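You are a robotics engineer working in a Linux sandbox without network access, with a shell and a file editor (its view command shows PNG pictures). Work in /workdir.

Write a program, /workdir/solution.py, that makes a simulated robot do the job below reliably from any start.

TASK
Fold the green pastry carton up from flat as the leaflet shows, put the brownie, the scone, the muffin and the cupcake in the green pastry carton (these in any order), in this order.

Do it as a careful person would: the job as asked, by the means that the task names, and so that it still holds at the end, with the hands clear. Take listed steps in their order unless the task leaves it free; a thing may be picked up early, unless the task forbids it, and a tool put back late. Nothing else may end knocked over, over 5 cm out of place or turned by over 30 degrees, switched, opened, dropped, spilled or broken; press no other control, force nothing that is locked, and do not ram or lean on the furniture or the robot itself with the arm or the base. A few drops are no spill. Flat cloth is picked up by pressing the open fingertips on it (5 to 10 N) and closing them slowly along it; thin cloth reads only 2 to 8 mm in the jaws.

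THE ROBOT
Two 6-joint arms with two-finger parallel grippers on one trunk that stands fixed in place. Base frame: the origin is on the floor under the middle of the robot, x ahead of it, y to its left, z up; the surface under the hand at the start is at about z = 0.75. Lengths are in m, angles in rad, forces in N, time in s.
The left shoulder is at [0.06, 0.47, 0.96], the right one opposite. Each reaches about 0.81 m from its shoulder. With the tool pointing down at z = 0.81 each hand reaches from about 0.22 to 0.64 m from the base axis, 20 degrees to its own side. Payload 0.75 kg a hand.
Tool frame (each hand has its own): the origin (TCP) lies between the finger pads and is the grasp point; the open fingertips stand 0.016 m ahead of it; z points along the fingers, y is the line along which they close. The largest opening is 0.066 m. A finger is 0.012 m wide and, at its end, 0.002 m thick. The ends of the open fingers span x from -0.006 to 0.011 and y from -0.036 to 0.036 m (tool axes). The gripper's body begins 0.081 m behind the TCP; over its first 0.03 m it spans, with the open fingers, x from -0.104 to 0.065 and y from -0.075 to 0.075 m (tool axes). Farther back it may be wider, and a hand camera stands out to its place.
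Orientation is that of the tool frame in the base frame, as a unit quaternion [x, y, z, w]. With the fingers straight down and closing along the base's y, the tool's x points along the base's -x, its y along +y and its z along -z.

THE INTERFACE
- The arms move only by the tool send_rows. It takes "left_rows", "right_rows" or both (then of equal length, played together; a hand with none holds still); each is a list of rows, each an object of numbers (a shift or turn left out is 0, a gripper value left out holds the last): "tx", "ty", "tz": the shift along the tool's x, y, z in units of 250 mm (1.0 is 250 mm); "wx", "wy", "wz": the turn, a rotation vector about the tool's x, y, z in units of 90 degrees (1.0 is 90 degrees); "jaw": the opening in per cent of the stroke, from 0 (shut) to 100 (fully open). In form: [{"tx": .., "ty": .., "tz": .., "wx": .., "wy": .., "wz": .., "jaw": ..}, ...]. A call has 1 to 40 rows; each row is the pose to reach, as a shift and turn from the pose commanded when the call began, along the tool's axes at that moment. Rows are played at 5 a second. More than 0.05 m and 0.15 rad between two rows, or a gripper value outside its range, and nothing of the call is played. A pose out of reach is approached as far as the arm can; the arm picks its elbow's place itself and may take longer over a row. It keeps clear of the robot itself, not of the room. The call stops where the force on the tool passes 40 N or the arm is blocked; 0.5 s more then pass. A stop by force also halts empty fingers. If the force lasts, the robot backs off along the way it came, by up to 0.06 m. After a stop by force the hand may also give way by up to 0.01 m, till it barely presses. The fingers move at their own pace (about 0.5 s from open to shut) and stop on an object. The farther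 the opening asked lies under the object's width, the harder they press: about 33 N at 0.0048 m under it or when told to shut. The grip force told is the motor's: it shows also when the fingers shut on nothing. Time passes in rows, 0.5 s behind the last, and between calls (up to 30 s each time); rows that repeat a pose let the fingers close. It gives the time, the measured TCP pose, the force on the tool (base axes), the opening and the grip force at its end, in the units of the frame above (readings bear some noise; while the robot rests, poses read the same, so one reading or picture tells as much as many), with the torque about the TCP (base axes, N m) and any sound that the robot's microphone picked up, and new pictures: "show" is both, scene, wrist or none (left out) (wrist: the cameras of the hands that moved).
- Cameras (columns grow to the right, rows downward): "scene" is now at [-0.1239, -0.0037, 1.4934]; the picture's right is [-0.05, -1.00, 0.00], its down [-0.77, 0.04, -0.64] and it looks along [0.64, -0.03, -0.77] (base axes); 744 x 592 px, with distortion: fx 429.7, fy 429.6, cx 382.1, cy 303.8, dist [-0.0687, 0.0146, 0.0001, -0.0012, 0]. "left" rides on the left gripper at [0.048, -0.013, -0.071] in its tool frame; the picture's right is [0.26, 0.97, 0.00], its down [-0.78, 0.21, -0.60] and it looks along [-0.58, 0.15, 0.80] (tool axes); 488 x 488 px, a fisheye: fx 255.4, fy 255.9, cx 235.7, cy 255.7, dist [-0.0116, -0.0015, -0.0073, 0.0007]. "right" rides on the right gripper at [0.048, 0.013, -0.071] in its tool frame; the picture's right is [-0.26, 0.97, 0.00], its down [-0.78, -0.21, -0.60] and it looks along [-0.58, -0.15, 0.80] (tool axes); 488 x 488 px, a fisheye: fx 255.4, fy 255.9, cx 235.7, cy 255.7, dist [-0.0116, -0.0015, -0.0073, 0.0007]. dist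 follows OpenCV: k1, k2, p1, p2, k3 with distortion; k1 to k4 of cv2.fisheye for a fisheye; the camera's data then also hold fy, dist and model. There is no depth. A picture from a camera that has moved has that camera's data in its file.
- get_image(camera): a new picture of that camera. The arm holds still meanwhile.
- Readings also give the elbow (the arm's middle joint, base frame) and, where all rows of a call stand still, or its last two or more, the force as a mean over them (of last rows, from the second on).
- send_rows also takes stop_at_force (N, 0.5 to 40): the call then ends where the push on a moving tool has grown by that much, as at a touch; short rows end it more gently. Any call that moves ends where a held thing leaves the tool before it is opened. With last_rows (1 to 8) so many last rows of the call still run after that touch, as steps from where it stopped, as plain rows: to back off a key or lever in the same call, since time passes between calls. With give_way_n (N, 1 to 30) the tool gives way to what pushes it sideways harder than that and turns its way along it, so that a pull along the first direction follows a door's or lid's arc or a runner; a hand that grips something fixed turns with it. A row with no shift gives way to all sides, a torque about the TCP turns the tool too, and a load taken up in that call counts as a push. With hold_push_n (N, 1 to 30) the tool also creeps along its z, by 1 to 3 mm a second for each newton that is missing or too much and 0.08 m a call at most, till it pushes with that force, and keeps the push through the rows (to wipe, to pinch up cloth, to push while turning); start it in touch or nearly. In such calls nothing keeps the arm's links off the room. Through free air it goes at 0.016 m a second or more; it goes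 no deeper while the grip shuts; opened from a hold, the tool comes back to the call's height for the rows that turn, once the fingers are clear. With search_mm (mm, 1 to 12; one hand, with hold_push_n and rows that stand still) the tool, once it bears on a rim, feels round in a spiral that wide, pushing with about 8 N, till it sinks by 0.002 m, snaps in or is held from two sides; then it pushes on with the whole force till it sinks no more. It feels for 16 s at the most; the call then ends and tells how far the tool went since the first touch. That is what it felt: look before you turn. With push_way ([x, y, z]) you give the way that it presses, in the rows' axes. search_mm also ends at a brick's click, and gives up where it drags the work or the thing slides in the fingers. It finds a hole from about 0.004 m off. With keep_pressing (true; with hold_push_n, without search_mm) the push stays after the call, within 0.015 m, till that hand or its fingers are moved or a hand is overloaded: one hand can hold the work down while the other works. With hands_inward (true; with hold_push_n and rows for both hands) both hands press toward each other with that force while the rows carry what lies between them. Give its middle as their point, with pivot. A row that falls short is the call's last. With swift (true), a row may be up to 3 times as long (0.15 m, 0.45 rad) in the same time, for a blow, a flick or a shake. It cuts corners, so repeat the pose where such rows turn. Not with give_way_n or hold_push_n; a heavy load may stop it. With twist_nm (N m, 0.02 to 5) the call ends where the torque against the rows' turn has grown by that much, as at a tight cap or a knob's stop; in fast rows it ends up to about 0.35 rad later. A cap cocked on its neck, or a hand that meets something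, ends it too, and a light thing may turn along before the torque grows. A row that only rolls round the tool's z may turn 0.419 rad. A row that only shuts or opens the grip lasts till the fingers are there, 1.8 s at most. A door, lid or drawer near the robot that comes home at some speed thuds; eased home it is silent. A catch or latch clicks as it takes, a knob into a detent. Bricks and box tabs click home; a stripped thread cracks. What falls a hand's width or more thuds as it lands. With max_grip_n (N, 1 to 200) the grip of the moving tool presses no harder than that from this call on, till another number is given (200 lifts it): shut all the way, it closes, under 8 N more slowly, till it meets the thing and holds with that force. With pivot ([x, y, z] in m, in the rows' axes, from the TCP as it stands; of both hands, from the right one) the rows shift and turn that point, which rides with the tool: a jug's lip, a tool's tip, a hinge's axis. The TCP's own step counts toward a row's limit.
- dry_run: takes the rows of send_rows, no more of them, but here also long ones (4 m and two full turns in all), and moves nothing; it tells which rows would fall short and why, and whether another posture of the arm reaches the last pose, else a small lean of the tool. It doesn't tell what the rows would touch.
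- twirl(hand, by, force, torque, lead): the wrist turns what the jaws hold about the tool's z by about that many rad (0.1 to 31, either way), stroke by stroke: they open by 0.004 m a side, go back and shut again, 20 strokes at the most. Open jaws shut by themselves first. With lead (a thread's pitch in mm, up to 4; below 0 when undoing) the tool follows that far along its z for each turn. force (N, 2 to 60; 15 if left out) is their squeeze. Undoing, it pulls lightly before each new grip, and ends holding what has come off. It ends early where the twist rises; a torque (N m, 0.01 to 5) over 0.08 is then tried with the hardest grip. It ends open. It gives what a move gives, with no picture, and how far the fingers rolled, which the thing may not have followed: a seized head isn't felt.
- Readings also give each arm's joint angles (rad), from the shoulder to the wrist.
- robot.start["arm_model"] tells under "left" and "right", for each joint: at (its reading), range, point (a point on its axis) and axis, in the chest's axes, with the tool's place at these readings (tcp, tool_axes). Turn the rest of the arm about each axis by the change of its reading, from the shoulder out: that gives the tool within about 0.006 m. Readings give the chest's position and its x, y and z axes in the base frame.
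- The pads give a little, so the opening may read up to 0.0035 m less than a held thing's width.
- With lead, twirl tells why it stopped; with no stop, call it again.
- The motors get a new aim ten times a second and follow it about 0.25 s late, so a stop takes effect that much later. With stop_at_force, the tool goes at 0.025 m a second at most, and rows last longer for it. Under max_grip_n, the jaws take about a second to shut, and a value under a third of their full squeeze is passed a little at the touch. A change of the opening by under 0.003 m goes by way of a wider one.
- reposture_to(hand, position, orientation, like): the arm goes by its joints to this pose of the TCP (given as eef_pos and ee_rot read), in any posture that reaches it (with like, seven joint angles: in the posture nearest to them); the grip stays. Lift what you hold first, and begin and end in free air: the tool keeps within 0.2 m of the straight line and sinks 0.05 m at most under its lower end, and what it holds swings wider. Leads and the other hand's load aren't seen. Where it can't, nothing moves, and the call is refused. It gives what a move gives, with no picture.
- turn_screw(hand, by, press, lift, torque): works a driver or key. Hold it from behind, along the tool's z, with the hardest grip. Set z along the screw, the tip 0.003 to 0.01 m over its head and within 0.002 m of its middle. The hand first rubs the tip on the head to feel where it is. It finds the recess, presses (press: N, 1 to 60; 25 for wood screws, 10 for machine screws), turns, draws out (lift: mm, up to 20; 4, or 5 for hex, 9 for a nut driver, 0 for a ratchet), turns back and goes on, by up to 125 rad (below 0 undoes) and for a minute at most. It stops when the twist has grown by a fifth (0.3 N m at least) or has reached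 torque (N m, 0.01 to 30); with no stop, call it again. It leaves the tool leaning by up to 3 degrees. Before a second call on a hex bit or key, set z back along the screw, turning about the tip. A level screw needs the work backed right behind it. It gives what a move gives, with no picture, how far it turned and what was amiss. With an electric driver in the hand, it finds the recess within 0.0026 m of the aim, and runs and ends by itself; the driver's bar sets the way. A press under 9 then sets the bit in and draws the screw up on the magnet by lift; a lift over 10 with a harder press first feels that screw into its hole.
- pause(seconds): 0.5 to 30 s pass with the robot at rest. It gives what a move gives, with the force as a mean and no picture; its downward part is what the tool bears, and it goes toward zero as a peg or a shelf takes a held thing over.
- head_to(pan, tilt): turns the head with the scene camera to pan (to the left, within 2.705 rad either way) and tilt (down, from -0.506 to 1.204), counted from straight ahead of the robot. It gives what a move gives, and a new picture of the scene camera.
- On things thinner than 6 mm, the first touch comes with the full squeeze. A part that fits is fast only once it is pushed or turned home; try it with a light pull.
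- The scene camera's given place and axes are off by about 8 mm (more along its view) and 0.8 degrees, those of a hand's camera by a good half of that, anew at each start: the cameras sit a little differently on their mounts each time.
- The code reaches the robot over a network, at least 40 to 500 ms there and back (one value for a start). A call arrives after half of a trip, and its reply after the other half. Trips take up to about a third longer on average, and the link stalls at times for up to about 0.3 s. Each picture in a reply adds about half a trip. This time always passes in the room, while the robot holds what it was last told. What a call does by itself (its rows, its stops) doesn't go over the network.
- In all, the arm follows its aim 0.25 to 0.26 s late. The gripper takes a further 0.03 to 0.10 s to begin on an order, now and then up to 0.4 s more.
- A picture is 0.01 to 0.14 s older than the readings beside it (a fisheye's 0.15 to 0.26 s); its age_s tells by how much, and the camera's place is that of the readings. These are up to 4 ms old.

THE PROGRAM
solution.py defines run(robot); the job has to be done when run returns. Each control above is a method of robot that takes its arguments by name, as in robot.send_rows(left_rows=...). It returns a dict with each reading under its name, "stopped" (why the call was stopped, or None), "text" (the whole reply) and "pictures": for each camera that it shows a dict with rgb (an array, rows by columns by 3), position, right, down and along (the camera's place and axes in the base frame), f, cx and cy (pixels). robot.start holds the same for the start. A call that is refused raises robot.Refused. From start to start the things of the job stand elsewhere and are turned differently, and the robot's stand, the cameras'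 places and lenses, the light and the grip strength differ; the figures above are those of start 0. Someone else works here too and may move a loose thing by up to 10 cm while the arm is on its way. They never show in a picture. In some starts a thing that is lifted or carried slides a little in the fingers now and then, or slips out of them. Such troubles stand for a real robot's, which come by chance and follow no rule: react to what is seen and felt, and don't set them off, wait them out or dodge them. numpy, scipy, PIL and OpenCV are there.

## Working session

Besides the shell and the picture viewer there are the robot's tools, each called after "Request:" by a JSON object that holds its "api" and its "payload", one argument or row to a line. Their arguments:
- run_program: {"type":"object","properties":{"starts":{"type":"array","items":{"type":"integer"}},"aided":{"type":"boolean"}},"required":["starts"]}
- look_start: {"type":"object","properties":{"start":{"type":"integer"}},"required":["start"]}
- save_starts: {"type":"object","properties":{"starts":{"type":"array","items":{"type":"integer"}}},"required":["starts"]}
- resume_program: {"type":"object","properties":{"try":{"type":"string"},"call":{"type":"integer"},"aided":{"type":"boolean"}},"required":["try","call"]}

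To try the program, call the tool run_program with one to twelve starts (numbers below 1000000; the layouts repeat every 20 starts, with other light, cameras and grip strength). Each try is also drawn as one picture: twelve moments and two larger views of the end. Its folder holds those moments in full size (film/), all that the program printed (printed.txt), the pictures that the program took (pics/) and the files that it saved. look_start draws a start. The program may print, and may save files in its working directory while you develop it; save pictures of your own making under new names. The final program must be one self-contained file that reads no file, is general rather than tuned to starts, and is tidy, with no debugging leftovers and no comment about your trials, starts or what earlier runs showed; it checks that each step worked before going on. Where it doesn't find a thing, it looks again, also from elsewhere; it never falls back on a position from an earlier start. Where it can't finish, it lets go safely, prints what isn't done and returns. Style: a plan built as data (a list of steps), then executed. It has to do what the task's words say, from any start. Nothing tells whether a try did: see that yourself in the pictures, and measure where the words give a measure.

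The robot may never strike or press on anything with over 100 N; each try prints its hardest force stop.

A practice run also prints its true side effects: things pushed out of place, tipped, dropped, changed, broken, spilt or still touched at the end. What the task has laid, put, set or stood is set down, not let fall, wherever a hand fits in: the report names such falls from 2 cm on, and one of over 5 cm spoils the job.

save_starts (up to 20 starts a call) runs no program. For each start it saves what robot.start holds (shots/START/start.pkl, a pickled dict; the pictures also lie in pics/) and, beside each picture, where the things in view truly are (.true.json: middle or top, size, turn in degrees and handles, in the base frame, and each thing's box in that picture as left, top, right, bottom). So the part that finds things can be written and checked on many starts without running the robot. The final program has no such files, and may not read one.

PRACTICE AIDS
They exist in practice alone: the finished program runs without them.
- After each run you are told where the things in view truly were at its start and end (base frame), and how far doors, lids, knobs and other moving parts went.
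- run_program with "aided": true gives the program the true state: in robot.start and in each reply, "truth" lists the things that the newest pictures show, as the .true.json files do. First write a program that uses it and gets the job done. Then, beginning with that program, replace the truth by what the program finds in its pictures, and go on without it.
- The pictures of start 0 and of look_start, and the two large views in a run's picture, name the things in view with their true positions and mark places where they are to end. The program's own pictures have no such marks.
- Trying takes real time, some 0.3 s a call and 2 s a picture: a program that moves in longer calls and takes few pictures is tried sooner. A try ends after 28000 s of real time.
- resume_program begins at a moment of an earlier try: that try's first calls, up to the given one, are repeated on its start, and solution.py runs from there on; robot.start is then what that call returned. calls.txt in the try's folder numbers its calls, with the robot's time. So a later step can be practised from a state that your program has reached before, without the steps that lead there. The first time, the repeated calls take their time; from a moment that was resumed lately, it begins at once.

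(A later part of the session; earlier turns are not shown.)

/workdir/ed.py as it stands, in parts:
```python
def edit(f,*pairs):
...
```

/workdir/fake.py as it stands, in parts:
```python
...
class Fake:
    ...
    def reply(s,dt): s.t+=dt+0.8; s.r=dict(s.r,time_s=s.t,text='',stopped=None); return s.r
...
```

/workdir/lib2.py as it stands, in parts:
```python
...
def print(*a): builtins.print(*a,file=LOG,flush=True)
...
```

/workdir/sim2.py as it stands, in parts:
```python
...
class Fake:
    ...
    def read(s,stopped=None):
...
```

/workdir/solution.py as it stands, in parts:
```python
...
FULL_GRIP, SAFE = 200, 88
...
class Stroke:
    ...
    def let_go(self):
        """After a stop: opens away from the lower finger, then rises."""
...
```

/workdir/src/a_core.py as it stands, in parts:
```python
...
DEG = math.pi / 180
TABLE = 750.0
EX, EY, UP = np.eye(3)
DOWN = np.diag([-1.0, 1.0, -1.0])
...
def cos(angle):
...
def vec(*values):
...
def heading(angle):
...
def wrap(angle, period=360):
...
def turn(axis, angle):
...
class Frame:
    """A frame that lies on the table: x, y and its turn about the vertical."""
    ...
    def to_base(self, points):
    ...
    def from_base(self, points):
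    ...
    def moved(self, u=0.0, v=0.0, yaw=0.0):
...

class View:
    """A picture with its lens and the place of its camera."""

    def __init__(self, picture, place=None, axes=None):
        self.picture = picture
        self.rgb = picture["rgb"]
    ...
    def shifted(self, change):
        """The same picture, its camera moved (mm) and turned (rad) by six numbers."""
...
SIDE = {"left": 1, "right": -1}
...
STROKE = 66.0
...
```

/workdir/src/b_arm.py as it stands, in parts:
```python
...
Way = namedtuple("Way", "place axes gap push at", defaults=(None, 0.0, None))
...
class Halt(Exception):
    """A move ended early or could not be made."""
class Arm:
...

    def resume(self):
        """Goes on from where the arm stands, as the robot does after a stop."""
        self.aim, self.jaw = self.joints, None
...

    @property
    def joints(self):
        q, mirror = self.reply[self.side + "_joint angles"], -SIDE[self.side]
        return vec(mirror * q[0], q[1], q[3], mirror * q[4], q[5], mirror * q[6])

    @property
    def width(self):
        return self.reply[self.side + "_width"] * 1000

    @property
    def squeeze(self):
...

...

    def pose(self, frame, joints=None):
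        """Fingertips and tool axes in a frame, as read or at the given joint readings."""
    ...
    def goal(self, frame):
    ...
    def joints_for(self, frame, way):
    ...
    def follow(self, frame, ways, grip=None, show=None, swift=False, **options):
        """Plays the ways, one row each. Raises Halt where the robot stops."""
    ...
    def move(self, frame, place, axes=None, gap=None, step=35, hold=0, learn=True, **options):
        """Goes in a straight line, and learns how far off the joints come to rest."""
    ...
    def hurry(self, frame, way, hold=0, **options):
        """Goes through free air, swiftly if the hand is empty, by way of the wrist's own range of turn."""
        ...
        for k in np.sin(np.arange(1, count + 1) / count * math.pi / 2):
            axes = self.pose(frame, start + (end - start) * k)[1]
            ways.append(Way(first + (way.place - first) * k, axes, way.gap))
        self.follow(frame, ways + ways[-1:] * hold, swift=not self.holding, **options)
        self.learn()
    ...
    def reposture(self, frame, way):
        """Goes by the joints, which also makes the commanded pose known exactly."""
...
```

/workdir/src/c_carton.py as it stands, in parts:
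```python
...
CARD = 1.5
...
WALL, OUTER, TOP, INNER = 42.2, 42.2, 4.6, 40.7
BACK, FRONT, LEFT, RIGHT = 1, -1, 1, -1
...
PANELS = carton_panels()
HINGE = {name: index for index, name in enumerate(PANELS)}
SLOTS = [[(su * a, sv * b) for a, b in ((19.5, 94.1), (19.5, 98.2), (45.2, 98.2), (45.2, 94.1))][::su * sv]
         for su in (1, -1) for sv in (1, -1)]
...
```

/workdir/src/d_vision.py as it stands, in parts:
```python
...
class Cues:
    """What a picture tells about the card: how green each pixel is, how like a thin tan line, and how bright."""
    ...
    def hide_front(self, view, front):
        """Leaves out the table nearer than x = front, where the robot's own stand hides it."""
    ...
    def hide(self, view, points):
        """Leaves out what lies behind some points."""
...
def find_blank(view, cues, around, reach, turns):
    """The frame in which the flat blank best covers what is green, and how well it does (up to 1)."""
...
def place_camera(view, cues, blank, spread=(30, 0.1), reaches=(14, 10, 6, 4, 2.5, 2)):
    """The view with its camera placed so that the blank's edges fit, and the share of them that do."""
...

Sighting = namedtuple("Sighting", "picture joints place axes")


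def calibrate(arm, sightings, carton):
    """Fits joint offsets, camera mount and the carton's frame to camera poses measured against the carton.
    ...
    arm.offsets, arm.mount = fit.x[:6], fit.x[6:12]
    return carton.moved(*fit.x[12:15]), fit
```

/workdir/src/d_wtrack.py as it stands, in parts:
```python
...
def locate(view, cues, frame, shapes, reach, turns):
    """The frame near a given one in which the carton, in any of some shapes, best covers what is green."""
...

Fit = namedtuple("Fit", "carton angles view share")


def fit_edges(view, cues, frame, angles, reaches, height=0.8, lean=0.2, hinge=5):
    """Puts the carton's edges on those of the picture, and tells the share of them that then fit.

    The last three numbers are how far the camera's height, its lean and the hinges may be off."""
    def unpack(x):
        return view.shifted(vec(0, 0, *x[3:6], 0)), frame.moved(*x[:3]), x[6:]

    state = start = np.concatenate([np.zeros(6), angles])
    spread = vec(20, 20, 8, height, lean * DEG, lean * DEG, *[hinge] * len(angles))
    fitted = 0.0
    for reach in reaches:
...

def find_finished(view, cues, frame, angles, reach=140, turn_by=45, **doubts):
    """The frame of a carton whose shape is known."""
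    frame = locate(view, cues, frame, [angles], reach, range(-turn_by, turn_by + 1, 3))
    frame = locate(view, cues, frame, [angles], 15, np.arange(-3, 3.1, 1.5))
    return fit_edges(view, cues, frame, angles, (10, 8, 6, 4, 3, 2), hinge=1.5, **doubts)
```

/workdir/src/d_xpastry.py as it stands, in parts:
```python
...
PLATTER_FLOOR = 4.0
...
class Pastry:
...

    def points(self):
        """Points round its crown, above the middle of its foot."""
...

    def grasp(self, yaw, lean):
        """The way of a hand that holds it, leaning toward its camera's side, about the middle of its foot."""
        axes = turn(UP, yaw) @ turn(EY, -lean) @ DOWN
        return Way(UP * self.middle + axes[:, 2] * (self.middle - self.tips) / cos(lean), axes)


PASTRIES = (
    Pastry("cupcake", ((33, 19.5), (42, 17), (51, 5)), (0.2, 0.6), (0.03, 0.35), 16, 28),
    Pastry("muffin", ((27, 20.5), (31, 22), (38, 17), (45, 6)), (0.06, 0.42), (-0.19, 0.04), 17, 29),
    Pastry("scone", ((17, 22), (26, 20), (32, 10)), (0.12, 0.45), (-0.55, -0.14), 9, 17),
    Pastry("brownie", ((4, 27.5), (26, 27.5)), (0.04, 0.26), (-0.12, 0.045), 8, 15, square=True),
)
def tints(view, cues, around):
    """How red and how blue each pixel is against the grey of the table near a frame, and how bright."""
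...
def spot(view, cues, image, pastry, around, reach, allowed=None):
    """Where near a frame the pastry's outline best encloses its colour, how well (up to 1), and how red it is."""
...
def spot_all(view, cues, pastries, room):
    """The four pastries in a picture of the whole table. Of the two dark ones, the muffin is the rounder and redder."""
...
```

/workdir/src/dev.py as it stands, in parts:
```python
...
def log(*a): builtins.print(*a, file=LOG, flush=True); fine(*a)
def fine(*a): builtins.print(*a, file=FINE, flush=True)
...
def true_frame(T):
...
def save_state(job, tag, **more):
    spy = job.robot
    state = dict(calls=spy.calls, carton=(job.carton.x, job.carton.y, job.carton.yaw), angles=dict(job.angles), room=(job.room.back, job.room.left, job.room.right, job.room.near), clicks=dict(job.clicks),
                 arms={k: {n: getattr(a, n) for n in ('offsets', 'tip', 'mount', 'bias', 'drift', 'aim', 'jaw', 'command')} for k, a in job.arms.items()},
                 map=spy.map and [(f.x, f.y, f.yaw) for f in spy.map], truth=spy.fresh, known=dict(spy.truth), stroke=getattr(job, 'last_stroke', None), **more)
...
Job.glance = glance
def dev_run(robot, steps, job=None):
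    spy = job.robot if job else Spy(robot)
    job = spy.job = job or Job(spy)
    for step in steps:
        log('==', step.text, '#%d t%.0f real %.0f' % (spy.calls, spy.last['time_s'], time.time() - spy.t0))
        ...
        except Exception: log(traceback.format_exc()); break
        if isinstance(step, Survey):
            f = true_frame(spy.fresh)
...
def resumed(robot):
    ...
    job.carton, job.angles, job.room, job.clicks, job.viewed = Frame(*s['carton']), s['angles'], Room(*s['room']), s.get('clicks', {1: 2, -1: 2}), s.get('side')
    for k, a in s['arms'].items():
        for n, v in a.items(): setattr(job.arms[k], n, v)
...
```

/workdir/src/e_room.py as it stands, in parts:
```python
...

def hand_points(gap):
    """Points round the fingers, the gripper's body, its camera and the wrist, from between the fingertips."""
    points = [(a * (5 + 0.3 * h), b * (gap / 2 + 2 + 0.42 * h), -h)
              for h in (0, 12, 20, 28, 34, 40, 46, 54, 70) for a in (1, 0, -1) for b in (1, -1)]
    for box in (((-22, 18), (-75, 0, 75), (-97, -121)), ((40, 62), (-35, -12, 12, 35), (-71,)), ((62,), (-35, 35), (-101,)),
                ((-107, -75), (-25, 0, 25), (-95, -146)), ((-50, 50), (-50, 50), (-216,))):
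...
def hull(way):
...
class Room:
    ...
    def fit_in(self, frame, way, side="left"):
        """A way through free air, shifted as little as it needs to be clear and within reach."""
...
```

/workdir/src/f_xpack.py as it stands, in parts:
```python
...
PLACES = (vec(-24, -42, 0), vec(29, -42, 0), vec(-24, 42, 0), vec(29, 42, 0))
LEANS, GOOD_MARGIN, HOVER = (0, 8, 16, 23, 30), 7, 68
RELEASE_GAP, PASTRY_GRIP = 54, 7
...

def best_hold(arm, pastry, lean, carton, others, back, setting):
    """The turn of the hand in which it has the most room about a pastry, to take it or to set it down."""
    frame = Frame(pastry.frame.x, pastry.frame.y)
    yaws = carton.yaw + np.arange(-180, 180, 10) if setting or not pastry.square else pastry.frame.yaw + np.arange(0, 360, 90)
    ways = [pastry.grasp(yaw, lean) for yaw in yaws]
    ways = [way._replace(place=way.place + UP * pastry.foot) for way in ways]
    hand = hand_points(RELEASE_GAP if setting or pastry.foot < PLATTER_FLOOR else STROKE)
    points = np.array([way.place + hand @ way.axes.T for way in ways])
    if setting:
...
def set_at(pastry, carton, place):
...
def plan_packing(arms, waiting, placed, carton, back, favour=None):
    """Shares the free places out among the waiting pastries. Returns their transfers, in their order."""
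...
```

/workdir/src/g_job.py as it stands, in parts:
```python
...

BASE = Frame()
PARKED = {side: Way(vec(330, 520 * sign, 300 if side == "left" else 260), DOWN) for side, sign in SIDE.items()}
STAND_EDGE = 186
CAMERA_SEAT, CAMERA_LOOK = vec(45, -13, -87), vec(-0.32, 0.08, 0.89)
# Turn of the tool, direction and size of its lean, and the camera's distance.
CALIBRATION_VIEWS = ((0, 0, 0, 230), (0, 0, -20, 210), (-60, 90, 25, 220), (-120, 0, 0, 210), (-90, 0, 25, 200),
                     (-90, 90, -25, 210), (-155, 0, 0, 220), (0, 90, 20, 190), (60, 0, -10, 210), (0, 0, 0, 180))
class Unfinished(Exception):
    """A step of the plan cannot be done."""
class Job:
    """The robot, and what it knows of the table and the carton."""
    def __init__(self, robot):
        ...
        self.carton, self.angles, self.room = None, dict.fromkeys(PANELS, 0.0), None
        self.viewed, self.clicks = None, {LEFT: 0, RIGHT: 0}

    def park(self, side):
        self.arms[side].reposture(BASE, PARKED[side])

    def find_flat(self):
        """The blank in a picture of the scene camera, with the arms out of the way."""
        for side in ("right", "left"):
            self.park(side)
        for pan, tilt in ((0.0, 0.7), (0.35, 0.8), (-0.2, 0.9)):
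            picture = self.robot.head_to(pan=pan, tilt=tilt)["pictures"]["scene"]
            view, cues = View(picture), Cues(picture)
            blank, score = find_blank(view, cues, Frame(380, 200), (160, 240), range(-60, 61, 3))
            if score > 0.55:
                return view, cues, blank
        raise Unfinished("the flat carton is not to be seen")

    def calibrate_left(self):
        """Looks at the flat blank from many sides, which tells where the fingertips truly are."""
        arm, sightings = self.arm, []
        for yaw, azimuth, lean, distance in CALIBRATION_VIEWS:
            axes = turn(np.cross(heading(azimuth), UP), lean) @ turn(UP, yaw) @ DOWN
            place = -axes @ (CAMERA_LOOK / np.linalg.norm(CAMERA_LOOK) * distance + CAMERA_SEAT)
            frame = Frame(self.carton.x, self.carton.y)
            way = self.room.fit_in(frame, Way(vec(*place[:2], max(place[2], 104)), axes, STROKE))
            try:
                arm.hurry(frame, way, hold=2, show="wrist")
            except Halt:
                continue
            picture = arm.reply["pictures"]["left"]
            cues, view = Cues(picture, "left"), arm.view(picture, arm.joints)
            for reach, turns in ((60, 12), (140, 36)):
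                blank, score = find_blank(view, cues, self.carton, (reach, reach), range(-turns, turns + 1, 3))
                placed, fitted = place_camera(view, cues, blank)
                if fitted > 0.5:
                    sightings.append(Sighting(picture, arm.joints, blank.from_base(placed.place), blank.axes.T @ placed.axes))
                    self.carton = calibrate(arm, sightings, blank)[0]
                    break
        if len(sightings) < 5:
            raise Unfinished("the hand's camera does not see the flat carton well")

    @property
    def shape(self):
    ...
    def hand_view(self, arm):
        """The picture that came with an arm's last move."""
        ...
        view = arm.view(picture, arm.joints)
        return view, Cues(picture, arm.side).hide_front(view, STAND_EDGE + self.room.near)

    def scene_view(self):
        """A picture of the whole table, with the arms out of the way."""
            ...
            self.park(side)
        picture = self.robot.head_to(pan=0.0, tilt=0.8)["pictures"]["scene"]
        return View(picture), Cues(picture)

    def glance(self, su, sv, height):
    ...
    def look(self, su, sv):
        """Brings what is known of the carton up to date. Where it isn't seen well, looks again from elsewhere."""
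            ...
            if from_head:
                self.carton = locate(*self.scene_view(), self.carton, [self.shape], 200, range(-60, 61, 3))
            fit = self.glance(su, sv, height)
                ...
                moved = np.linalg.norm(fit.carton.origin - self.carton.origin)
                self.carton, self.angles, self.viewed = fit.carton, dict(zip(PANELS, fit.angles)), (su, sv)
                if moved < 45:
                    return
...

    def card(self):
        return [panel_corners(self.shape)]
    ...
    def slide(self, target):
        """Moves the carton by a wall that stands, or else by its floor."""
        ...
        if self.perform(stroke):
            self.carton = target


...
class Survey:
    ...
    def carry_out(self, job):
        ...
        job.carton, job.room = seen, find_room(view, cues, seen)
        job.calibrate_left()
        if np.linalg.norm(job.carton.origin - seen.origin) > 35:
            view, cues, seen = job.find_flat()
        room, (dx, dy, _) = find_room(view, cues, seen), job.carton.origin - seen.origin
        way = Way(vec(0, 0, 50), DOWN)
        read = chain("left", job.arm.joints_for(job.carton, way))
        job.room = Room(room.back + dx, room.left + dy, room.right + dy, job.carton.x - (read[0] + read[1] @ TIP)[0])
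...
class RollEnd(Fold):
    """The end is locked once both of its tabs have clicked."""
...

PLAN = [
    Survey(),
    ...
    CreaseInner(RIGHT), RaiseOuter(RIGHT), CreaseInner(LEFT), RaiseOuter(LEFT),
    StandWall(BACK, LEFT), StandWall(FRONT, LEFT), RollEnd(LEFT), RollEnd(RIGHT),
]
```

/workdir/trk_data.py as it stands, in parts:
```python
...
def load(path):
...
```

```bash
cd /workdir; python3 - <<'P'
from ed import edit
edit('b_arm.py',('''            axes = self.pose(frame, start + (end - start) * k)[1]
            ways.append(Way(first + (way.place - first) * k, axes, way.gap))
''','''            curved = Way(*self.pose(frame, start + (end - start) * k), way.gap)
            straight = curved._replace(place=first + (way.place - first) * k)
            ways.append(curved if self.joints_for(frame, straight) is None else straight)
'''))
edit('d_xpastry.py',('''    def points(self):''','''    @property
    def inside(self):
        return self.foot == CARD

    @property
    def above(self):
        """A frame under it with the base's axes."""
        return Frame(self.frame.x, self.frame.y)

    def points(self):'''),
('''    def grasp(self, yaw, lean):
        """The way of a hand that holds it, leaning toward its camera's side, about the middle of its foot."""
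        axes = turn(UP, yaw) @ turn(EY, -lean) @ DOWN
        return Way(UP * self.middle + axes[:, 2] * (self.middle - self.tips) / cos(lean), axes)
''','''    def grasp(self, yaw, lean, gap=None, lift=0.0):
        """The way of a hand that holds it, leaning toward its camera's side."""
        axes = turn(UP, yaw) @ turn(EY, -lean) @ DOWN
        return Way(UP * (self.foot + self.middle + lift) + axes[:, 2] * (self.middle - self.tips) / cos(lean), axes, gap)
'''),
("    def above(self):\n        \"\"\"A frame under it","    def ground(self):\n        \"\"\"A frame under it"))
edit('f_xpack.py',
('''    frame = Frame(pastry.frame.x, pastry.frame.y)
    yaws =''','''    frame = pastry.ground
    yaws ='''),
('''    ways = [way._replace(place=way.place + UP * pastry.foot) for way in ways]
    hand = hand_points(RELEASE_GAP if setting or pastry.foot < PLATTER_FLOOR else STROKE)
''','''    hand = hand_points(opening_for(pastry))
'''),
('''def best_hold(''','''def opening_for(pastry):
    return RELEASE_GAP if pastry.inside else STROKE


def best_hold('''),
)
open('src/f_xpack.py','a').write('''

def hover(arm, pastry, yaw, lean):
    """Brings the open hand over a pastry, and takes a picture."""
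    way = pastry.grasp(yaw, lean, opening_for(pastry))
    arm.hurry(pastry.ground, way._replace(place=vec(*way.place[:2], HOVER)), hold=2, show="wrist", grip=FULL_GRIP)


def take(arm, pastry, yaw, lean, lift):
    frame, low = pastry.ground, pastry.grasp(yaw, lean)
    arm.move(frame, vec(*low.place[:2], HOVER), low.axes, opening_for(pastry), step=10)
    arm.move(frame, vec(*low.place[:2], pastry.foot + pastry.height + 4), step=12, hold=1)
    arm.move(frame, low.place, step=9, hold=1, learn=False)
    if arm.pose(frame)[0][2] > low.place[2] + 9:
        raise Halt("a finger has come down on something")
    arm.follow(frame, [low._replace(gap=0)] * 6, grip=PASTRY_GRIP)
    arm.holding = True
    check_hold(arm)
    arm.move(frame, low.place + UP * lift, step=12, learn=False)
    check_hold(arm)


def check_hold(arm):
    if arm.width < 24:
        arm.holding = False
        raise Halt("the jaws are empty")


def set_down(arm, pastry, yaw, lean, insist=False):
    """Lowers the held pastry to its place and opens. Where it meets something on the way, lifts it again instead."""
    frame, low, high = pastry.ground, pastry.grasp(yaw, lean, lift=-1.5), arm.goal(pastry.ground)[0][2]
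    arm.move(frame, vec(*low.place[:2], high), low.axes, step=8, hold=1)
    for lift in (36, 22, 10, 0):
        arm.move(frame, low.place + UP * min(lift, high - low.place[2]), step=8, hold=1, learn=False)
        check_hold(arm)
        if lift and not insist and arm.pose(frame)[0][2] > low.place[2] + lift + 5:
            arm.move(frame, vec(*low.place[:2], high), step=12, learn=False)
            return False
    release(arm)
    return True


def release(arm):
    """Opens a little where the hand stands, and rises."""
    place, axes = arm.pose(BASE)
    aim = arm.goal(BASE)[0]
    gap, arm.holding = min(STROKE, max(arm.width + 11, RELEASE_GAP - 4)), False
    arm.follow(BASE, [Way(aim, axes, gap)] * 4)
    arm.move(BASE, vec(*aim[:2], max(HOVER, place[2])), step=11, hold=2, show="wrist", learn=False)
''')
edit('a_core.py',('''class View:''','''BASE = Frame()


class View:'''))
edit('d_wtrack.py',('''Fit = namedtuple("Fit", "carton angles view share")


''',''))
edit('d_vision.py',('''Sighting = namedtuple("Sighting", "picture joints place axes")
''','''Fit = namedtuple("Fit", "carton angles view share")
Sighting = namedtuple("Sighting", "picture joints place axes")


def sight_blank(view, cues, around):
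    """The flat blank near a frame, with the camera placed against it."""
    for reach, turns in ((60, 12), (140, 36)):
        blank = find_blank(view, cues, around, (reach, reach), range(-turns, turns + 1, 3))[0]
        fit = Fit(blank, None, *place_camera(view, cues, blank))
        if fit.share > 0.5:
            break
    return fit
'''))
edit('d_wtrack.py',('''def find_finished(view, cues, frame, angles, reach=140, turn_by=45, **doubts):
    """The frame of a carton whose shape is known."""
    frame = locate(view, cues, frame, [angles], reach, range(-turn_by, turn_by + 1, 3))
    frame = locate(view, cues, frame, [angles], 15, np.arange(-3, 3.1, 1.5))
    return fit_edges(view, cues, frame, angles, (10, 8, 6, 4, 3, 2), hinge=1.5, **doubts)
''','''def sight_finished(view, cues, around, height=10, lean=3):
    """The finished carton near a frame, with the camera placed against it."""
    fits = []
    for reach, turns in ((15, 3), (50, 12), (140, 39)):
        frame = locate(view, cues, around, [FINISHED], reach, range(-turns, turns + 1, 3))
        frame = locate(view, cues, frame, [FINISHED], 5, np.arange(-3, 3.1, 1.5))
        fits.append(fit_edges(view, cues, frame, FINISHED, (10, 8, 6, 4, 3, 2), height, lean, hinge=1.5))
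        if fits[-1].share > 0.55:
            break
    return max(fits, key=lambda fit: fit.share)
'''))
edit('c_carton.py',("SLOTS = [","FINISHED = vec(*[89 if name[0] == \"wall\" else 90 for name in PANELS])\nSLOTS = ["))
s=open('src/g_job.py').read()
a=s.index('    def park(self, side):'); b=s.index('    @property\n    def shape')
s=s[:a]+'''    def park(self, side):
        arm = self.arms[side]
        if np.linalg.norm(arm.pose(BASE)[0] - PARKED[side].place) < 30:
            return
        try:
            if arm.calibrated:
                return arm.hurry(BASE, PARKED[side])
        except Halt:
            pass
        arm.reposture(BASE, PARKED[side])

    def use(self, side):
        """The arm on a side, calibrated and with the other one out of its way."""
        arm = self.arms[side]
        self.park("left" if side == "right" else "right")
        if not arm.calibrated:
            arm.shift = self.calibrate(arm, sight_finished, vec(0, -40, 20)).origin - self.carton.origin
            arm.resume()
        self.viewed = self.viewed if arm is self.arm else None
        return arm

    def find_flat(self):
        """The blank in a picture of the scene camera."""
        for self.head in ((0.0, 0.7), (0.35, 0.8), (-0.2, 0.9)):
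            view, cues = self.scene_view()
            blank, score = find_blank(view, cues, Frame(380, 200), (160, 240), range(-60, 61, 3))
            if score > 0.55:
                return view, cues, blank
        raise Unfinished("the flat carton is not to be seen")

    def calibrate(self, arm, sight, target):
        """Looks at the carton from many sides, which tells where the fingertips truly are. Returns its frame."""
        carton, sightings, sign = self.carton, [], SIDE[arm.side]
        for yaw, azimuth, lean, distance in CALIBRATION_VIEWS:
            axes = turn(np.cross(heading(azimuth * sign), UP), lean) @ turn(UP, yaw * sign) @ DOWN
            place = target - axes @ ((CAMERA_LOOK / np.linalg.norm(CAMERA_LOOK) * distance + CAMERA_SEAT) * (1, sign, 1))
            frame = Frame(carton.x, carton.y)
            way = self.room.fit_in(frame, Way(vec(*place[:2], max(place[2], 104)), axes, STROKE), arm.side)
            try:
                arm.hurry(frame, way, hold=2, show="wrist")
            except Halt:
                continue
            view, cues = self.hand_view(arm)
            fit = sight(view, cues, carton)
            if fit.share > (0.5 if len(sightings) > 4 else 0.42):
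                sightings.append(Sighting(view.picture, arm.joints, fit.carton.from_base(fit.view.place),
                                          fit.carton.axes.T @ fit.view.axes))
                carton = fit_arm(arm, sightings, fit.carton)
        if len(sightings) < 4:
            raise Unfinished(f"the {arm.side} hand's camera does not see the carton well")
        arm.calibrated = True
        return carton

'''+s[b:]
open('src/g_job.py','w').write(s)
edit('d_vision.py',("def calibrate(arm, sightings, carton):","def fit_arm(arm, sightings, carton):"),("    return carton.moved(*fit.x[12:15]), fit\n","    return carton.moved(*fit.x[12:15])\n"))
edit('g_job.py',("BASE = Frame()\n",""),
("            arm.resume()\n        self.viewed = self.viewed","        self.viewed = self.viewed"),
("        self.viewed, self.clicks = None, {LEFT: 0, RIGHT: 0}\n","""        self.viewed, self.clicks = None, {LEFT: 0, RIGHT: 0}
        self.head, self.head_shift = None, np.zeros(6)
        self.pastries = {pastry.name: replace(pastry) for pastry in PASTRIES}
"""),
('''        return view, Cues(picture, arm.side).hide_front(view, STAND_EDGE + self.room.near)
''','''        cues = Cues(picture, arm.side).hide_front(view, STAND_EDGE + self.room.near)
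        if arm.width < STROKE - 6:
            place, axes = arm.pose(BASE)
            for sign in (1, -1):
                cues.hide(view, BASE.to_base(place + finger_points(arm.width, sign) @ axes.T))
        return view, cues
'''),
('''        picture = self.robot.head_to(pan=0.0, tilt=0.8)["pictures"]["scene"]
        return View(picture), Cues(picture)
''','''        picture = self.robot.head_to(pan=self.head[0], tilt=self.head[1])["pictures"]["scene"]
        self.viewed = None
        return View(picture).shifted(self.head_shift), Cues(picture)
'''),
('''                self.carton, self.angles, self.viewed = fit.carton, dict(zip(PANELS, fit.angles)), (su, sv)
''','''                self.angles, self.viewed = dict(zip(PANELS, fit.angles)), (su, sv)
                self.relocate(fit.carton)
'''),
("                self.carton = locate(*self.scene_view(), self.carton, [self.shape], 200, range(-60, 61, 3))","                self.relocate(locate(*self.scene_view(), self.carton, [self.shape], 200, range(-60, 61, 3)))"),
('''    def card(self):''','''    def relocate(self, carton):
        """Notes where the carton now is, with what is in it."""
        for pastry in self.packed():
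            pastry.frame = Frame(*carton.to_base(self.carton.from_base(pastry.frame.origin))[:2],
                                 pastry.frame.yaw + carton.yaw - self.carton.yaw)
        self.carton = carton

    def card(self):'''),
('''            self.carton = target
''','''            self.relocate(target)

    def packed(self):
        return [pastry for pastry in self.pastries.values() if pastry.inside]

    def note(self, pastry, frame):
        """Notes where a pastry was seen."""
        u, v, _ = self.carton.from_base(frame.origin)
        pastry.frame, pastry.foot = frame, CARD if abs(u) < 50 and abs(v) < 84 else PLATTER_FLOOR

    def find_pastries(self):
        """Looks at the whole table. A small change in the carton's place is put down to the head's camera."""
        view, cues = self.scene_view()
        seen = locate(view, cues, self.carton, [FINISHED], 150, range(-45, 46, 3))
        error = self.carton.origin - seen.origin
        if np.linalg.norm(error) < 16 and abs(seen.yaw - self.carton.yaw) < 7:
            view = view.shifted(vec(*error, 0, 0, 0))
        else:
            self.relocate(seen)
        missing = []
        for name, found in spot_all(view, cues, list(self.pastries.values()), self.room).items():
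            if found.score > 0.35:
                self.note(self.pastries[name], found.frame)
            else:
                missing.append(name)
        return missing

    def find_close(self, arm, pastry):
        """Finds a pastry in the hand's last picture, and returns by how much it was off."""
        view, cues = self.hand_view(arm)
        image, before = tints(view, cues, pastry.frame), pastry.frame
        for reach in (30, 55):
            found = spot(view, cues, image, pastry, before, reach)
            if found.score > 0.45:
                self.note(pastry, found.frame)
                return np.linalg.norm(found.frame.origin - before.origin)
        raise Halt(f"the {pastry.name} is not where it was")

    def find_carton_past(self, arm, held):
        """Finds the carton in the picture of a hand that holds a pastry, and returns by how much it was off."""
        view, cues = self.hand_view(arm)
        place, axes = arm.pose(BASE)
        cues.hide(view, BASE.to_base(place + [*vec(32, 32, 0) * heading(0), 0][:3] * np.zeros(3) + held.points() * (1.2, 1.2, 1) - UP * held.tips))
        for pastry in self.packed():
            cues.hide(view, pastry.ground.to_base(pastry.points() + UP * pastry.foot))
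        fit, before = sight_finished(view, cues, self.carton, 1.5, 0.3), self.carton
        if fit.share < 0.33:
            return None
        self.relocate(fit.carton)
        return np.linalg.norm(fit.carton.origin - before.origin) + abs(fit.carton.yaw - before.yaw)
'''),
("place + [*vec(32, 32, 0) * heading(0), 0][:3] * np.zeros(3) + held.points() * (1.2, 1.2, 1) - UP * held.tips","place + held.hull() * (1.15, 1.15, 1) - UP * held.tips"),
("pastry.ground.to_base(pastry.points() + UP * pastry.foot)","pastry.ground.to_base(pastry.hull() + UP * pastry.foot)"),
('''        job.calibrate_left()
''','''        job.carton = job.calibrate(job.arm, sight_blank, np.zeros(3))
'''),
('''        way = Way(vec(0, 0, 50), DOWN)
''','''        job.head_shift = vec(dx, dy, 0, 0, 0, 0)
        way = Way(vec(0, 0, 50), DOWN)
'''),
('''PLAN = [''','''class BringCarton:
    """Neither hand reaches both the far end of the platter and a carton that stands apart from it."""

    text = "slide the carton up to the platter"

    def carry_out(self, job):
        for _ in range(3):
            missing = job.find_pastries()
            if not missing:
                break
        else:
            raise Unfinished(f"the {missing[0]} is not to be seen")
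        loose = [pastry.frame.y + 30 for pastry in job.pastries.values()
                 if not pastry.inside and pastry.frame.y < job.carton.y - 100]
        target = Frame(max(job.room.back - 190, 285 + job.room.near), max([job.room.right] + loose) + 114)
        for tries in range(4):
            job.look(0, RIGHT)
            u, v, _ = target.from_base(job.carton.origin)
            if abs(u) < 8 and -8 < v < 5 and abs(job.carton.yaw) < 4 or tries == 3:
                return
            job.slide(target)


class Pack:
    """Puts a pastry in the carton, again if it slips or is not found in its place."""

    def __init__(self, name):
        self.name, self.text = name, f"put the {name} in the carton"

    def carry_out(self, job):
        pastry, self.arm = job.pastries[self.name], None
        for tries in range(6):
            if pastry.inside and (tries > 2 or self.in_place(job, pastry)):
                return
            try:
                transfer = self.line_up(job, pastry)
                if transfer:
                    self.bring(job, pastry, transfer)
                elif not pastry.inside:
                    BringCarton().carry_out(job)
            except Halt:
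                job.let_go(self.arm)
                job.find_pastries()
        if not pastry.inside:
            raise Unfinished(f"the {self.name} cannot be brought there")

    @staticmethod
    def in_place(job, pastry):
        return min(np.linalg.norm(job.carton.from_base(pastry.frame.origin) - place) for place in PLACES) < 15

    def line_up(self, job, pastry):
        """Hovers over the pastry till it is seen to be under the hand. Returns the transfer, if there is one."""
        seen = None
        for _ in range(5):
            placed = [other for other in job.packed() if other is not pastry]
            waiting = [pastry] + [other for other in job.pastries.values() if other is not pastry and not other.inside]
            transfer = plan_packing(job.arms, waiting, placed, job.carton, job.room.back, self.arm and self.arm.side)[0]
            if transfer.merit < -4:
                return None
            if seen and seen.side == transfer.side and abs(wrap(seen.pick.yaw - transfer.pick.yaw)) < 45:
                return transfer
            fresh = not job.arms[transfer.side].calibrated
            self.arm = job.use(transfer.side)
            if not fresh:
                hover(self.arm, pastry, transfer.pick.yaw, transfer.lean)
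                seen = transfer if job.find_close(self.arm, pastry) < 14 else None
        raise Halt("the pastry does not stay under the hand")

    def bring(self, job, pastry, transfer):
        arm, lean = self.arm, transfer.lean
        others = [other for other in job.pastries.values() if other is not pastry]
        height = carrying_height(pastry, set_at(pastry, job.carton, transfer.place), others)
        take(arm, pastry, transfer.pick.yaw, lean, height - pastry.foot)
        job.held, pastry.foot, aimed = (replace(pastry), transfer.pick.yaw, lean), PLATTER_FLOOR, False
        for _ in range(6):
            target = set_at(pastry, job.carton, transfer.place)
            put = best_hold(arm, target, lean, job.carton, others, job.room.back, True)
            if put.margin < -5:
                break
            if aimed and set_down(arm, target, put.yaw, lean):
                pastry.frame, pastry.foot = target.frame, CARD
                job.find_close(arm, pastry)
                return
            arm.hurry(target.ground, target.grasp(put.yaw, lean, lift=height - CARD), hold=2, show="wrist")
            check_hold(arm)
            off = job.find_carton_past(arm, pastry)
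            aimed, height = off is not None and off < 12, height + 12 * (off is None)
        raise Halt("the place in the carton cannot be reached")


class Inspect:
    text = "check that all pastries are in the carton"

    def carry_out(self, job):
        for _ in range(3):
            job.find_pastries()
            loose = [name for name, pastry in job.pastries.items() if not pastry.inside]
            if not loose:
                return
            for name in loose:
                Pack(name).carry_out(job)
        raise Unfinished(f"the {loose[0]} does not stay in")


PLAN = ['''),
('''RollEnd(LEFT), RollEnd(RIGHT),
]''','''RollEnd(LEFT), RollEnd(RIGHT),
    BringCarton(), Pack("cupcake"), Pack("muffin"), Pack("scone"), Pack("brownie"), Inspect(),
]'''),
('''    def packed(self):''','''    def let_go(self, arm):
        """Puts back what a hand still holds, then opens it and raises it."""
        for _ in range(3):
            try:
                if arm.holding and arm.width > 24 and arm.pose(BASE)[0][2] > self.held[0].tips + 14:
                    pastry, yaw, lean = self.held
                    arm.hurry(pastry.ground, pastry.grasp(yaw, lean, lift=max(60, arm.pose(BASE)[0][2] - pastry.tips)))
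                    set_down(arm, pastry, yaw, lean, insist=True)
                else:
                    release(arm)
                return
            except Halt:
                continue

    def packed(self):'''),
("        self.pastries = {pastry.name: replace(pastry) for pastry in PASTRIES}\n","        self.pastries, self.held = {pastry.name: replace(pastry) for pastry in PASTRIES}, None\n"),
)
edit('d_xpastry.py',('''    def grasp(self''','''    def hull(self):
        return np.array([24 * heading(azimuth) + UP * z for z in (0, self.height - 6) for azimuth in range(0, 360, 30)])

    def grasp(self'''))
edit('f_xpack.py',('''def hover(''','''def carrying_height(pastry, target, others):
    """How high the foot of a pastry is carried, to clear the walls and the pastries on its way."""
    line = np.linspace(pastry.frame.origin, target.frame.origin, 20)
    return 11 + max([WALL + 1] + [other.foot + other.height for other in others
                                  if np.linalg.norm(line - other.frame.origin, axis=1).min() < 56])


def hover('''))
edit('e_room.py',('''def hand_points(gap):
    """Points round the fingers, the gripper's body, its camera and the wrist, from between the fingertips."""
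    points = [(a * (5 + 0.3 * h), b * (gap / 2 + 2 + 0.42 * h), -h)
              for h in (0, 12, 20, 28, 34, 40, 46, 54, 70) for a in (1, 0, -1) for b in (1, -1)]
''','''def finger_points(gap, sign):
    """Points on the back of a finger and on its pad, from between the fingertips."""
    back = [(a * (5 + 0.3 * h), sign * (gap / 2 + 2 + 0.42 * h), -h) for h in (0, 12, 20, 28, 34, 40, 46, 54, 70)
            for a in (1, 0, -1)]
    return np.array(back + [(a * (6 + 0.3 * h), sign * gap / 2, -h) for h in (0, 55) for a in (1, -1)])


def hand_points(gap):
    """Points round the fingers, the gripper's body, its camera and the wrist."""
    points = [*finger_points(gap, 1), *finger_points(gap, -1)]
'''))
edit('dev.py',
("clicks=dict(job.clicks),","clicks=dict(job.clicks), head=job.head, head_shift=job.head_shift, pastries={n: (p.frame and (p.frame.x, p.frame.y, p.frame.yaw), p.foot) for n, p in job.pastries.items()},"),
("'jaw', 'command')}","'jaw', 'command', 'shift', 'calibrated')}"),
('''    for k, a in s['arms'].items():''','''    job.head, job.head_shift, job.arm.calibrated = s.get('head', (0.0, 0.7)), s.get('head_shift', vec(12, 23, 0, 0, 0, 0)), True
    for n, (f, foot) in s.get('pastries', {}).items(): job.pastries[n].frame, job.pastries[n].foot = f and Frame(*f), foot
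    for k, a in s['arms'].items():'''),
('''def dev_run(''','''def true_rel(job, name):
    T = job.robot.truth; f = true_frame(T)
    if f is None or name not in T: return ''
    t = T[name]; return 'true%s %s foot%.0f tilt%s' % ('' if name in job.robot.fresh else '?', f.from_base(np.array(t['centre']) * 1e3)[:2].round(), t['foot_top_z'][0] * 1e3 - TABLE, t.get('tilt'))
def spied(owner, name, note, tag=None):
    inner = getattr(owner, name) if owner else globals()[name]
    def outer(*a, **k):
        try: r = inner(*a, **k)
        except Halt: r = 'HALT'; raise
        finally:
            job = JOBS[0]
            try:
                log(' #%d t%.0f' % (job.robot.calls, job.robot.last['time_s']), name, note(job, locals().get('r'), *a))
                if tag and len(a) > 1 and isinstance(a[1], Arm): save_state(job, tag, picture=a[1].reply['pictures'][a[1].side], joints=a[1].joints, hand=a[1].side, name=getattr(a[2], 'name', None), width=a[1].width)
                elif tag: save_state(job, tag)
            except Exception: log(traceback.format_exc())
        return r
    setattr(owner, name, outer) if owner else globals().update({name: outer})
JOBS = []
def rel(job, p): return '%s %s %s' % (p.name, p.frame and job.carton.from_base(p.frame.origin)[:2].round(), true_rel(job, p.name))
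def one_dec(r): return round(r, 1) if isinstance(r, float) else r
spied(Job, 'find_close', lambda j, r, _, arm, p: '%s %s %s' % (arm.side, one_dec(r), rel(j, p)), 'close')
spied(Job, 'find_carton_past', lambda j, r, _, arm, p: '%s w%.1f g%.1f' % (one_dec(r), arm.width, arm.squeeze), 'past')
spied(Job, 'find_pastries', lambda j, r, _: '%s carton %.0f,%.0f,%.0f ' % (r, j.carton.x, j.carton.y, j.carton.yaw) + '; '.join(rel(j, p) for p in j.pastries.values()), 'scene')
spied(Job, 'calibrate', lambda j, r, _, arm, *a: '%s %s %s at %s' % (arm.side, arm.offsets / DEG, arm.mount[:3], r and vec(r.x, r.y, r.yaw)))
spied(None, 'take', lambda j, r, arm, p, yaw, lean, lift: '%s %s yaw%.0f lean%d w%.1f g%.1f' % (r or '', arm.side, yaw, lean, arm.width, arm.squeeze))
spied(None, 'set_down', lambda j, r, arm, p, yaw, lean: '%s yaw%.0f at %s' % (r, yaw, j.carton.from_base(p.frame.origin)[:2]))
for name_ in ('sight_blank', 'sight_finished'):
    def wrap_(inner):
        def outer(*a):
            fit = inner(*a); fine('   sight %.2f' % fit.share); SHARES.append(round(fit.share * 100)); return fit
        return outer
    globals()[name_] = wrap_(globals()[name_])
SHARES = []
def dev_run('''),
('''    job = spy.job = job or Job(spy)
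''','''    job = spy.job = job or Job(spy); JOBS.append(job)
'''),
('''        if isinstance(step, Survey):''','''        if SHARES: log('  shares', *SHARES); SHARES.clear()
        if isinstance(step, Survey):'''),
)
P
python3 -c "
import pickle;s=pickle.load(open('runs/060_start0/scene_0470.pkl','rb'));print(s['room'],s['carton'])"
sh res.sh 059_start0 461 "def run(robot): go_on(robot,PLAN[-6:])"; python3 -m pyflakes solution.py 2>/dev/null | head
```

```text
(np.float64(452.01494267408765), np.float64(446.0243058597056), np.float64(-125.97569414029445), np.float64(9.48135613599095)) (274.0672677781466, -13.015354661119359, -0.8297769711408722)
```

Request:
{"api": "resume_program", "payload": {
  "try": "059_start0",
  "call": 461,
  "aided": true
}}

```text
start 0: the program ran to its end; ended at 1335 s after 77 calls; force stops 0; side effects: none; picture: runs/061_start0/film.png
truly, at the start (base frame, m): green pastry carton middle [0.287, 0.125, 0.751], turned -83.0 degrees; brownie middle [0.363, -0.296, 0.767], turned -105.0 degrees; green pastry carton inside top [0.291, 0.126, 0.752], turned -83.0 degrees; scone middle [0.276, -0.274, 0.77], turned -95.0 degrees; muffin middle [0.299, -0.187, 0.776], turned -90.0 degrees; cupcake middle [0.386, -0.209, 0.78], turned -100.0 degrees; sponge middle [0.53, -0.32, 0.766]; green pastry carton right outer wall middle [0.303, 0.004, 0.751], turned to 0.0 degrees (shut 90.0, open 0.0); green pastry carton right wall top middle [0.306, -0.019, 0.751], turned to 0.0 degrees (shut 90.0, open 0.0); green pastry carton right inner wall middle [0.308, -0.041, 0.751], turned to 0.0 degrees (shut 90.0, open 0.0); green pastry carton right front ear middle [0.223, -0.008, 0.751], turned to 0.0 degrees (shut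 90.0, open 0.0); green pastry carton right back ear middle [0.383, 0.012, 0.751], turned to 0.0 degrees (shut 90.0, open 0.0); green pastry carton front wall middle [0.206, 0.115, 0.751], turned to 0.0 degrees (shut 90.0, open 0.0); green pastry carton back wall middle [0.369, 0.136, 0.751], turned to 0.0 degrees (shut 90.0, open 0.0); marker pen middle [0.53, -0.22, 0.759], turned -2.0 degrees; steel platter middle [0.331, -0.242, 0.755], turned -105.0 degrees
truly, at the end (base frame, m): green pastry carton middle [0.28, -0.017, 0.751], turned -92.0 degrees; brownie middle [0.263, 0.024, 0.765], turned 179.0 degrees; green pastry carton inside top [0.284, -0.017, 0.752], turned -92.0 degrees; scone middle [0.312, 0.023, 0.768], turned -146.0 degrees; muffin middle [0.315, -0.062, 0.774], turned -139.0 degrees; cupcake middle [0.256, -0.063, 0.778], turned -152.0 degrees; pastry carton leaflet middle [0.335, 0.653, 0.883], turned -88.0 degrees; open cake box middle [0.524, 0.46, 0.784], turned -87.0 degrees; sponge middle [0.53, -0.32, 0.766]; steel platter middle [0.331, -0.242, 0.755], turned -105.0 degrees; left open cake box left dust flap middle [0.643, 0.544, 0.804], turned to 61.6 degrees (shut 89.0, open 0.0); left open cake box lid middle [0.638, 0.466, 0.787], turned to -120.0 degrees (shut 90.0, open -25.0); left open cake box right dust flap middle [0.651, 0.387, 0.804], turned to 57.6 degrees (shut 89.0, open 0.0)
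truly, parts that move: green pastry carton right outer wall turns from 90 (shut) to 0 (open) degrees: 0 at the start, 0 to 89.3 on the way, 89.3 at the end; green pastry carton right wall top turns from 90 (shut) to 0 (open) degrees: 0 at the start, 0 to 88 on the way, 87.9 at the end; green pastry carton right inner wall turns from 90 (shut) to 0 (open) degrees: 0 at the start, 0 to 91.1 on the way, 91.1 at the end; green pastry carton right front ear turns from 90 (shut) to 0 (open) degrees: 0 at the start, 0 to 89.5 on the way, 89.5 at the end; green pastry carton right back ear turns from 90 (shut) to 0 (open) degrees: 0 at the start, 0 to 89.5 on the way, 89.5 at the end; green pastry carton front wall turns from 90 (shut) to 0 (open) degrees: 0 at the start, 0 to 89 on the way, 89 at the end; green pastry carton back wall turns from 90 (shut) to 0 (open) degrees: 0 at the start, 0 to 88.9 on the way, 88.9 at the end; green pastry carton left wall top turns from 90 (shut) to 0 (open) degrees: 88.9 at the start, 88.9 to 88.9 on the way, 88.9 at the end
```

```bash
cd /workdir; cat runs/061_start0/log.txt | cut -c1-330
```

```text
== slide the carton up to the platter #461 t1145 real 0
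 #463 t1149 find_pastries [] carton 324,117,-1 cupcake [  80. -318.] true [  82. -316.] foot4 tilt0; muffin [ -11. -296.] true [  -5. -297.] foot4 tilt0; scone [ -31. -384.] true [ -26. -385.] foot4 tilt0; brownie [  58. -407.] true [  62. -404.] foot4 tilt0
    at 324,116,-1 W 89/89 L e90/90 o90/94/84 R e90/90 o88/88/82 fit0.95
 #464 t1153 Carry(294,-12,0 1) slack 49
    at 293,-14,-1 W 90/89 L e90/90 o86/100/82 R e90/90 o92/93/85 fit0.77 OFF-0,4
== put the cupcake in the carton #469 t1172 real 45
 #480 t1209 calibrate right [ 0.   0.5 -0.  -0.2 -1.   0.3] [-6.2  0.4 -1.1] at [283.5 -19.   -1.3]
 #481 t1213 find_close right 5.0 cupcake [ 109. -192.] true [ 112. -189.] foot4 tilt0
 #486 t1224 take  right yaw49 lean0 w34.7 g4.6
 #487 t1228 find_carton_past 1.8 w34.7 g4.1
 #494 t1240 set_down True yaw-1 at [-24. -42.]
 #494 t1240 find_close right 5.2 cupcake [-22. -47.] true [-23. -47.] foot2 tilt0
  shares 67 83 83 92 69 63 66 86 91 78 73
== put the muffin in the carton #494 t1240 real 157
 #495 t1243 find_close right 5.2 muffin [  22. -170.] true [  24. -169.] foot4 tilt0
 #500 t1253 take  right yaw49 lean0 w36.8 g4.9
 #501 t1257 find_carton_past 1.0 w36.7 g4.5
 #508 t1270 set_down True yaw-1 at [ 29. -42.]
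 #508 t1270 find_close right 6.5 muffin [ 35. -44.] true [ 36. -44.] foot2 tilt0
  shares 45
== put the scone in the carton #508 t1270 real 208
 #509 t1273 find_close right 5.6 scone [   2. -258.] true [   4. -257.] foot4 tilt0
 #514 t1283 take  right yaw49 lean0 w36.7 g5.2
 #515 t1288 find_carton_past 1.1 w36.7 g5.7
 #522 t1300 set_down True yaw-1 at [29. 42.]
 #522 t1300 find_close right 2.7 scone [32. 41.] true [31. 41.] foot2 tilt0
  shares 66
== put the brownie in the carton #522 t1300 real 260
 #523 t1303 find_close right 4.1 brownie [  90. -278.] true [  92. -276.] foot4 tilt0
 #528 t1313 take  right yaw76 lean0 w36.4 g4.7
 #529 t1319 find_carton_past 1.0 w36.4 g4.1
 #536 t1331 set_down True yaw-1 at [-24.  42.]
 #536 t1331 find_close right 6.2 brownie [-18.  41.] true [-18.  40.] foot2 tilt0
  shares 66
== check that all pastries are in the carton #536 t1331 real 314
 #538 t1335 find_pastries [] carton 293,-14,-1 cupcake [-17. -48.] true [-23. -47.] foot2 tilt0; muffin [ 40. -44.] true [ 36. -44.] foot2 tilt0; scone [37. 41.] true [31. 41.] foot2 tilt0; brownie [-8. 41.] true [-18.  40.] foot2 tilt0
end #538 t1335 real 321
```

```bash
cd /workdir; grep -A34 "put the muffin" runs/061_start0/fine.txt | sed -E 's/ W [?0-9].*//' | grep -v TEXT | cut -c1-130; python3 - <<'P'
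import pickle,glob,numpy as np
from PIL import Image
fs=sorted(glob.glob('runs/061_start0/past_*.pkl'))+sorted(glob.glob('runs/061_start0/close_*.pkl'))[1::2]
W=Image.new('RGB',(488*4,488*2))
for i,f in enumerate(fs): W.paste(Image.fromarray(pickle.load(open(f,'rb'))['picture']['rgb']),(i%4*488,i//4*488))
W.resize((1400,700),Image.LANCZOS).save('v/a.png')
P
```

```text
== put the muffin in the carton #494 t1240 real 157
   #495 n8 t1243 [  45.3 -187.4   66.2] [  -5.  -144.9   66.2] w65.9 g0 F6,7,-4
 #495 t1243 find_close right 5.2 muffin [  22. -170.] true [  24. -169.] foot4 tilt0
   #496 n1 t1244 [  47.9 -190.9   67.9] [  -2.4 -148.3   67.9] w65.9 g0 F5,8,-4
   #497 n3 t1246 [  45.9 -193.4   52.6] [  -4.5 -151.1   52.5] w65.9 g0 F-0,-1,2
   #498 n5 t1248 [  47.9 -190.8   22.2] [  -2.6 -148.4   22.1] w65.9 g0 F0,1,5
   #499 n6 t1251 [  35.1 -184.4   19.5] [   6.6 -160.6   19.5] w37.1 g5 F-1,-1,2
   #500 n5 t1253 [  37.7 -182.2   80.1] [   9.4 -158.6   80.2] w36.8 g5 F-1,-0,-5
 #500 t1253 take  right yaw49 lean0 w36.8 g4.9
   #501 n14 t1257 [ 27.9 -60.1  78.6] [ 27.7 -23.4  78.5] w36.7 g4 F-5,-11,-0
   sight 0.45
 #501 t1257 find_carton_past 1.0 w36.7 g4.5
   #502 n2 t1260 [ 27.  -60.1  78.7] [ 26.9 -23.4  78.6] w36.7 g4 F-4,-7,-0
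   #503 n5 t1262 [ 29.1 -59.6  54.1] [ 29.  -22.9  54.2] w36.7 g4 F1,1,3
   #504 n3 t1263 [ 29.1 -59.7  40.8] [ 29.  -23.   41.1] w36.7 g4 F1,2,3
   #505 n3 t1265 [ 29.1 -59.6  27.5] [ 29.  -22.9  27.5] w36.7 g5 F-1,-1,3
   #506 n3 t1266 [ 29.9 -58.5  18.9] [ 29.8 -21.7  19.2] w36.8 g5 F1,1,4
   #507 n4 t1268 [ 29.5 -65.6  17.4] [ 29.3 -15.9  17.8] w49.7 g0 F3,8,-2
   #508 n7 t1270 [ 29.9 -67.   67.1] [ 29.7 -17.3  67.2] w49.7 g0 F0,0,-5
 #508 t1270 set_down True yaw-1 at [ 29. -42.]
 #508 t1270 find_close right 6.5 muffin [ 35. -44.] true [ 36. -44.] foot2 tilt0
  shares 45
== put the scone in the carton #508 t1270 real 208
   #509 n8 t1273 [  28.3 -274.4   69.1] [ -21.9 -232.1   69.3] w65.7 g0 F5,5,-3
 #509 t1273 find_close right 5.6 scone [   2. -258.] true [   4. -257.] foot4 tilt0
   #510 n1 t1274 [  28.5 -278.1   69.6] [ -21.9 -235.9   69.6] w65.7 g0 F5,6,-3
   #511 n4 t1276 [  28.  -280.    41.3] [ -22.3 -237.7   41.1] w65.7 g0 F2,1,4
   #512 n4 t1277 [  27.3 -279.3   12.8] [ -23.  -237.    12.8] w65.7 g0 F0,2,4
   #513 n6 t1281 [  16.5 -269.9   11.6] [ -12.7 -245.6   11.7] w38.0 g5 F1,1,2
   #514 n5 t1283 [  17.4 -269.8   74.6] [ -10.7 -246.2   74.5] w36.7 g5 F1,-0,-6
 #514 t1283 take  right yaw49 lean0 w36.7 g5.2
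   #515 n20 t1288 [26.  22.3 68.9] [25.8 59.  68.4] w36.7 g6 F-7,-14,-1
   sight 0.66
 #515 t1288 find_carton_past 1.1 w36.7 g5.7
   #516 n2 t1290 [26.  24.3 67.6] [26.  61.  67.4] w36.7 g6 F5,12,0
```

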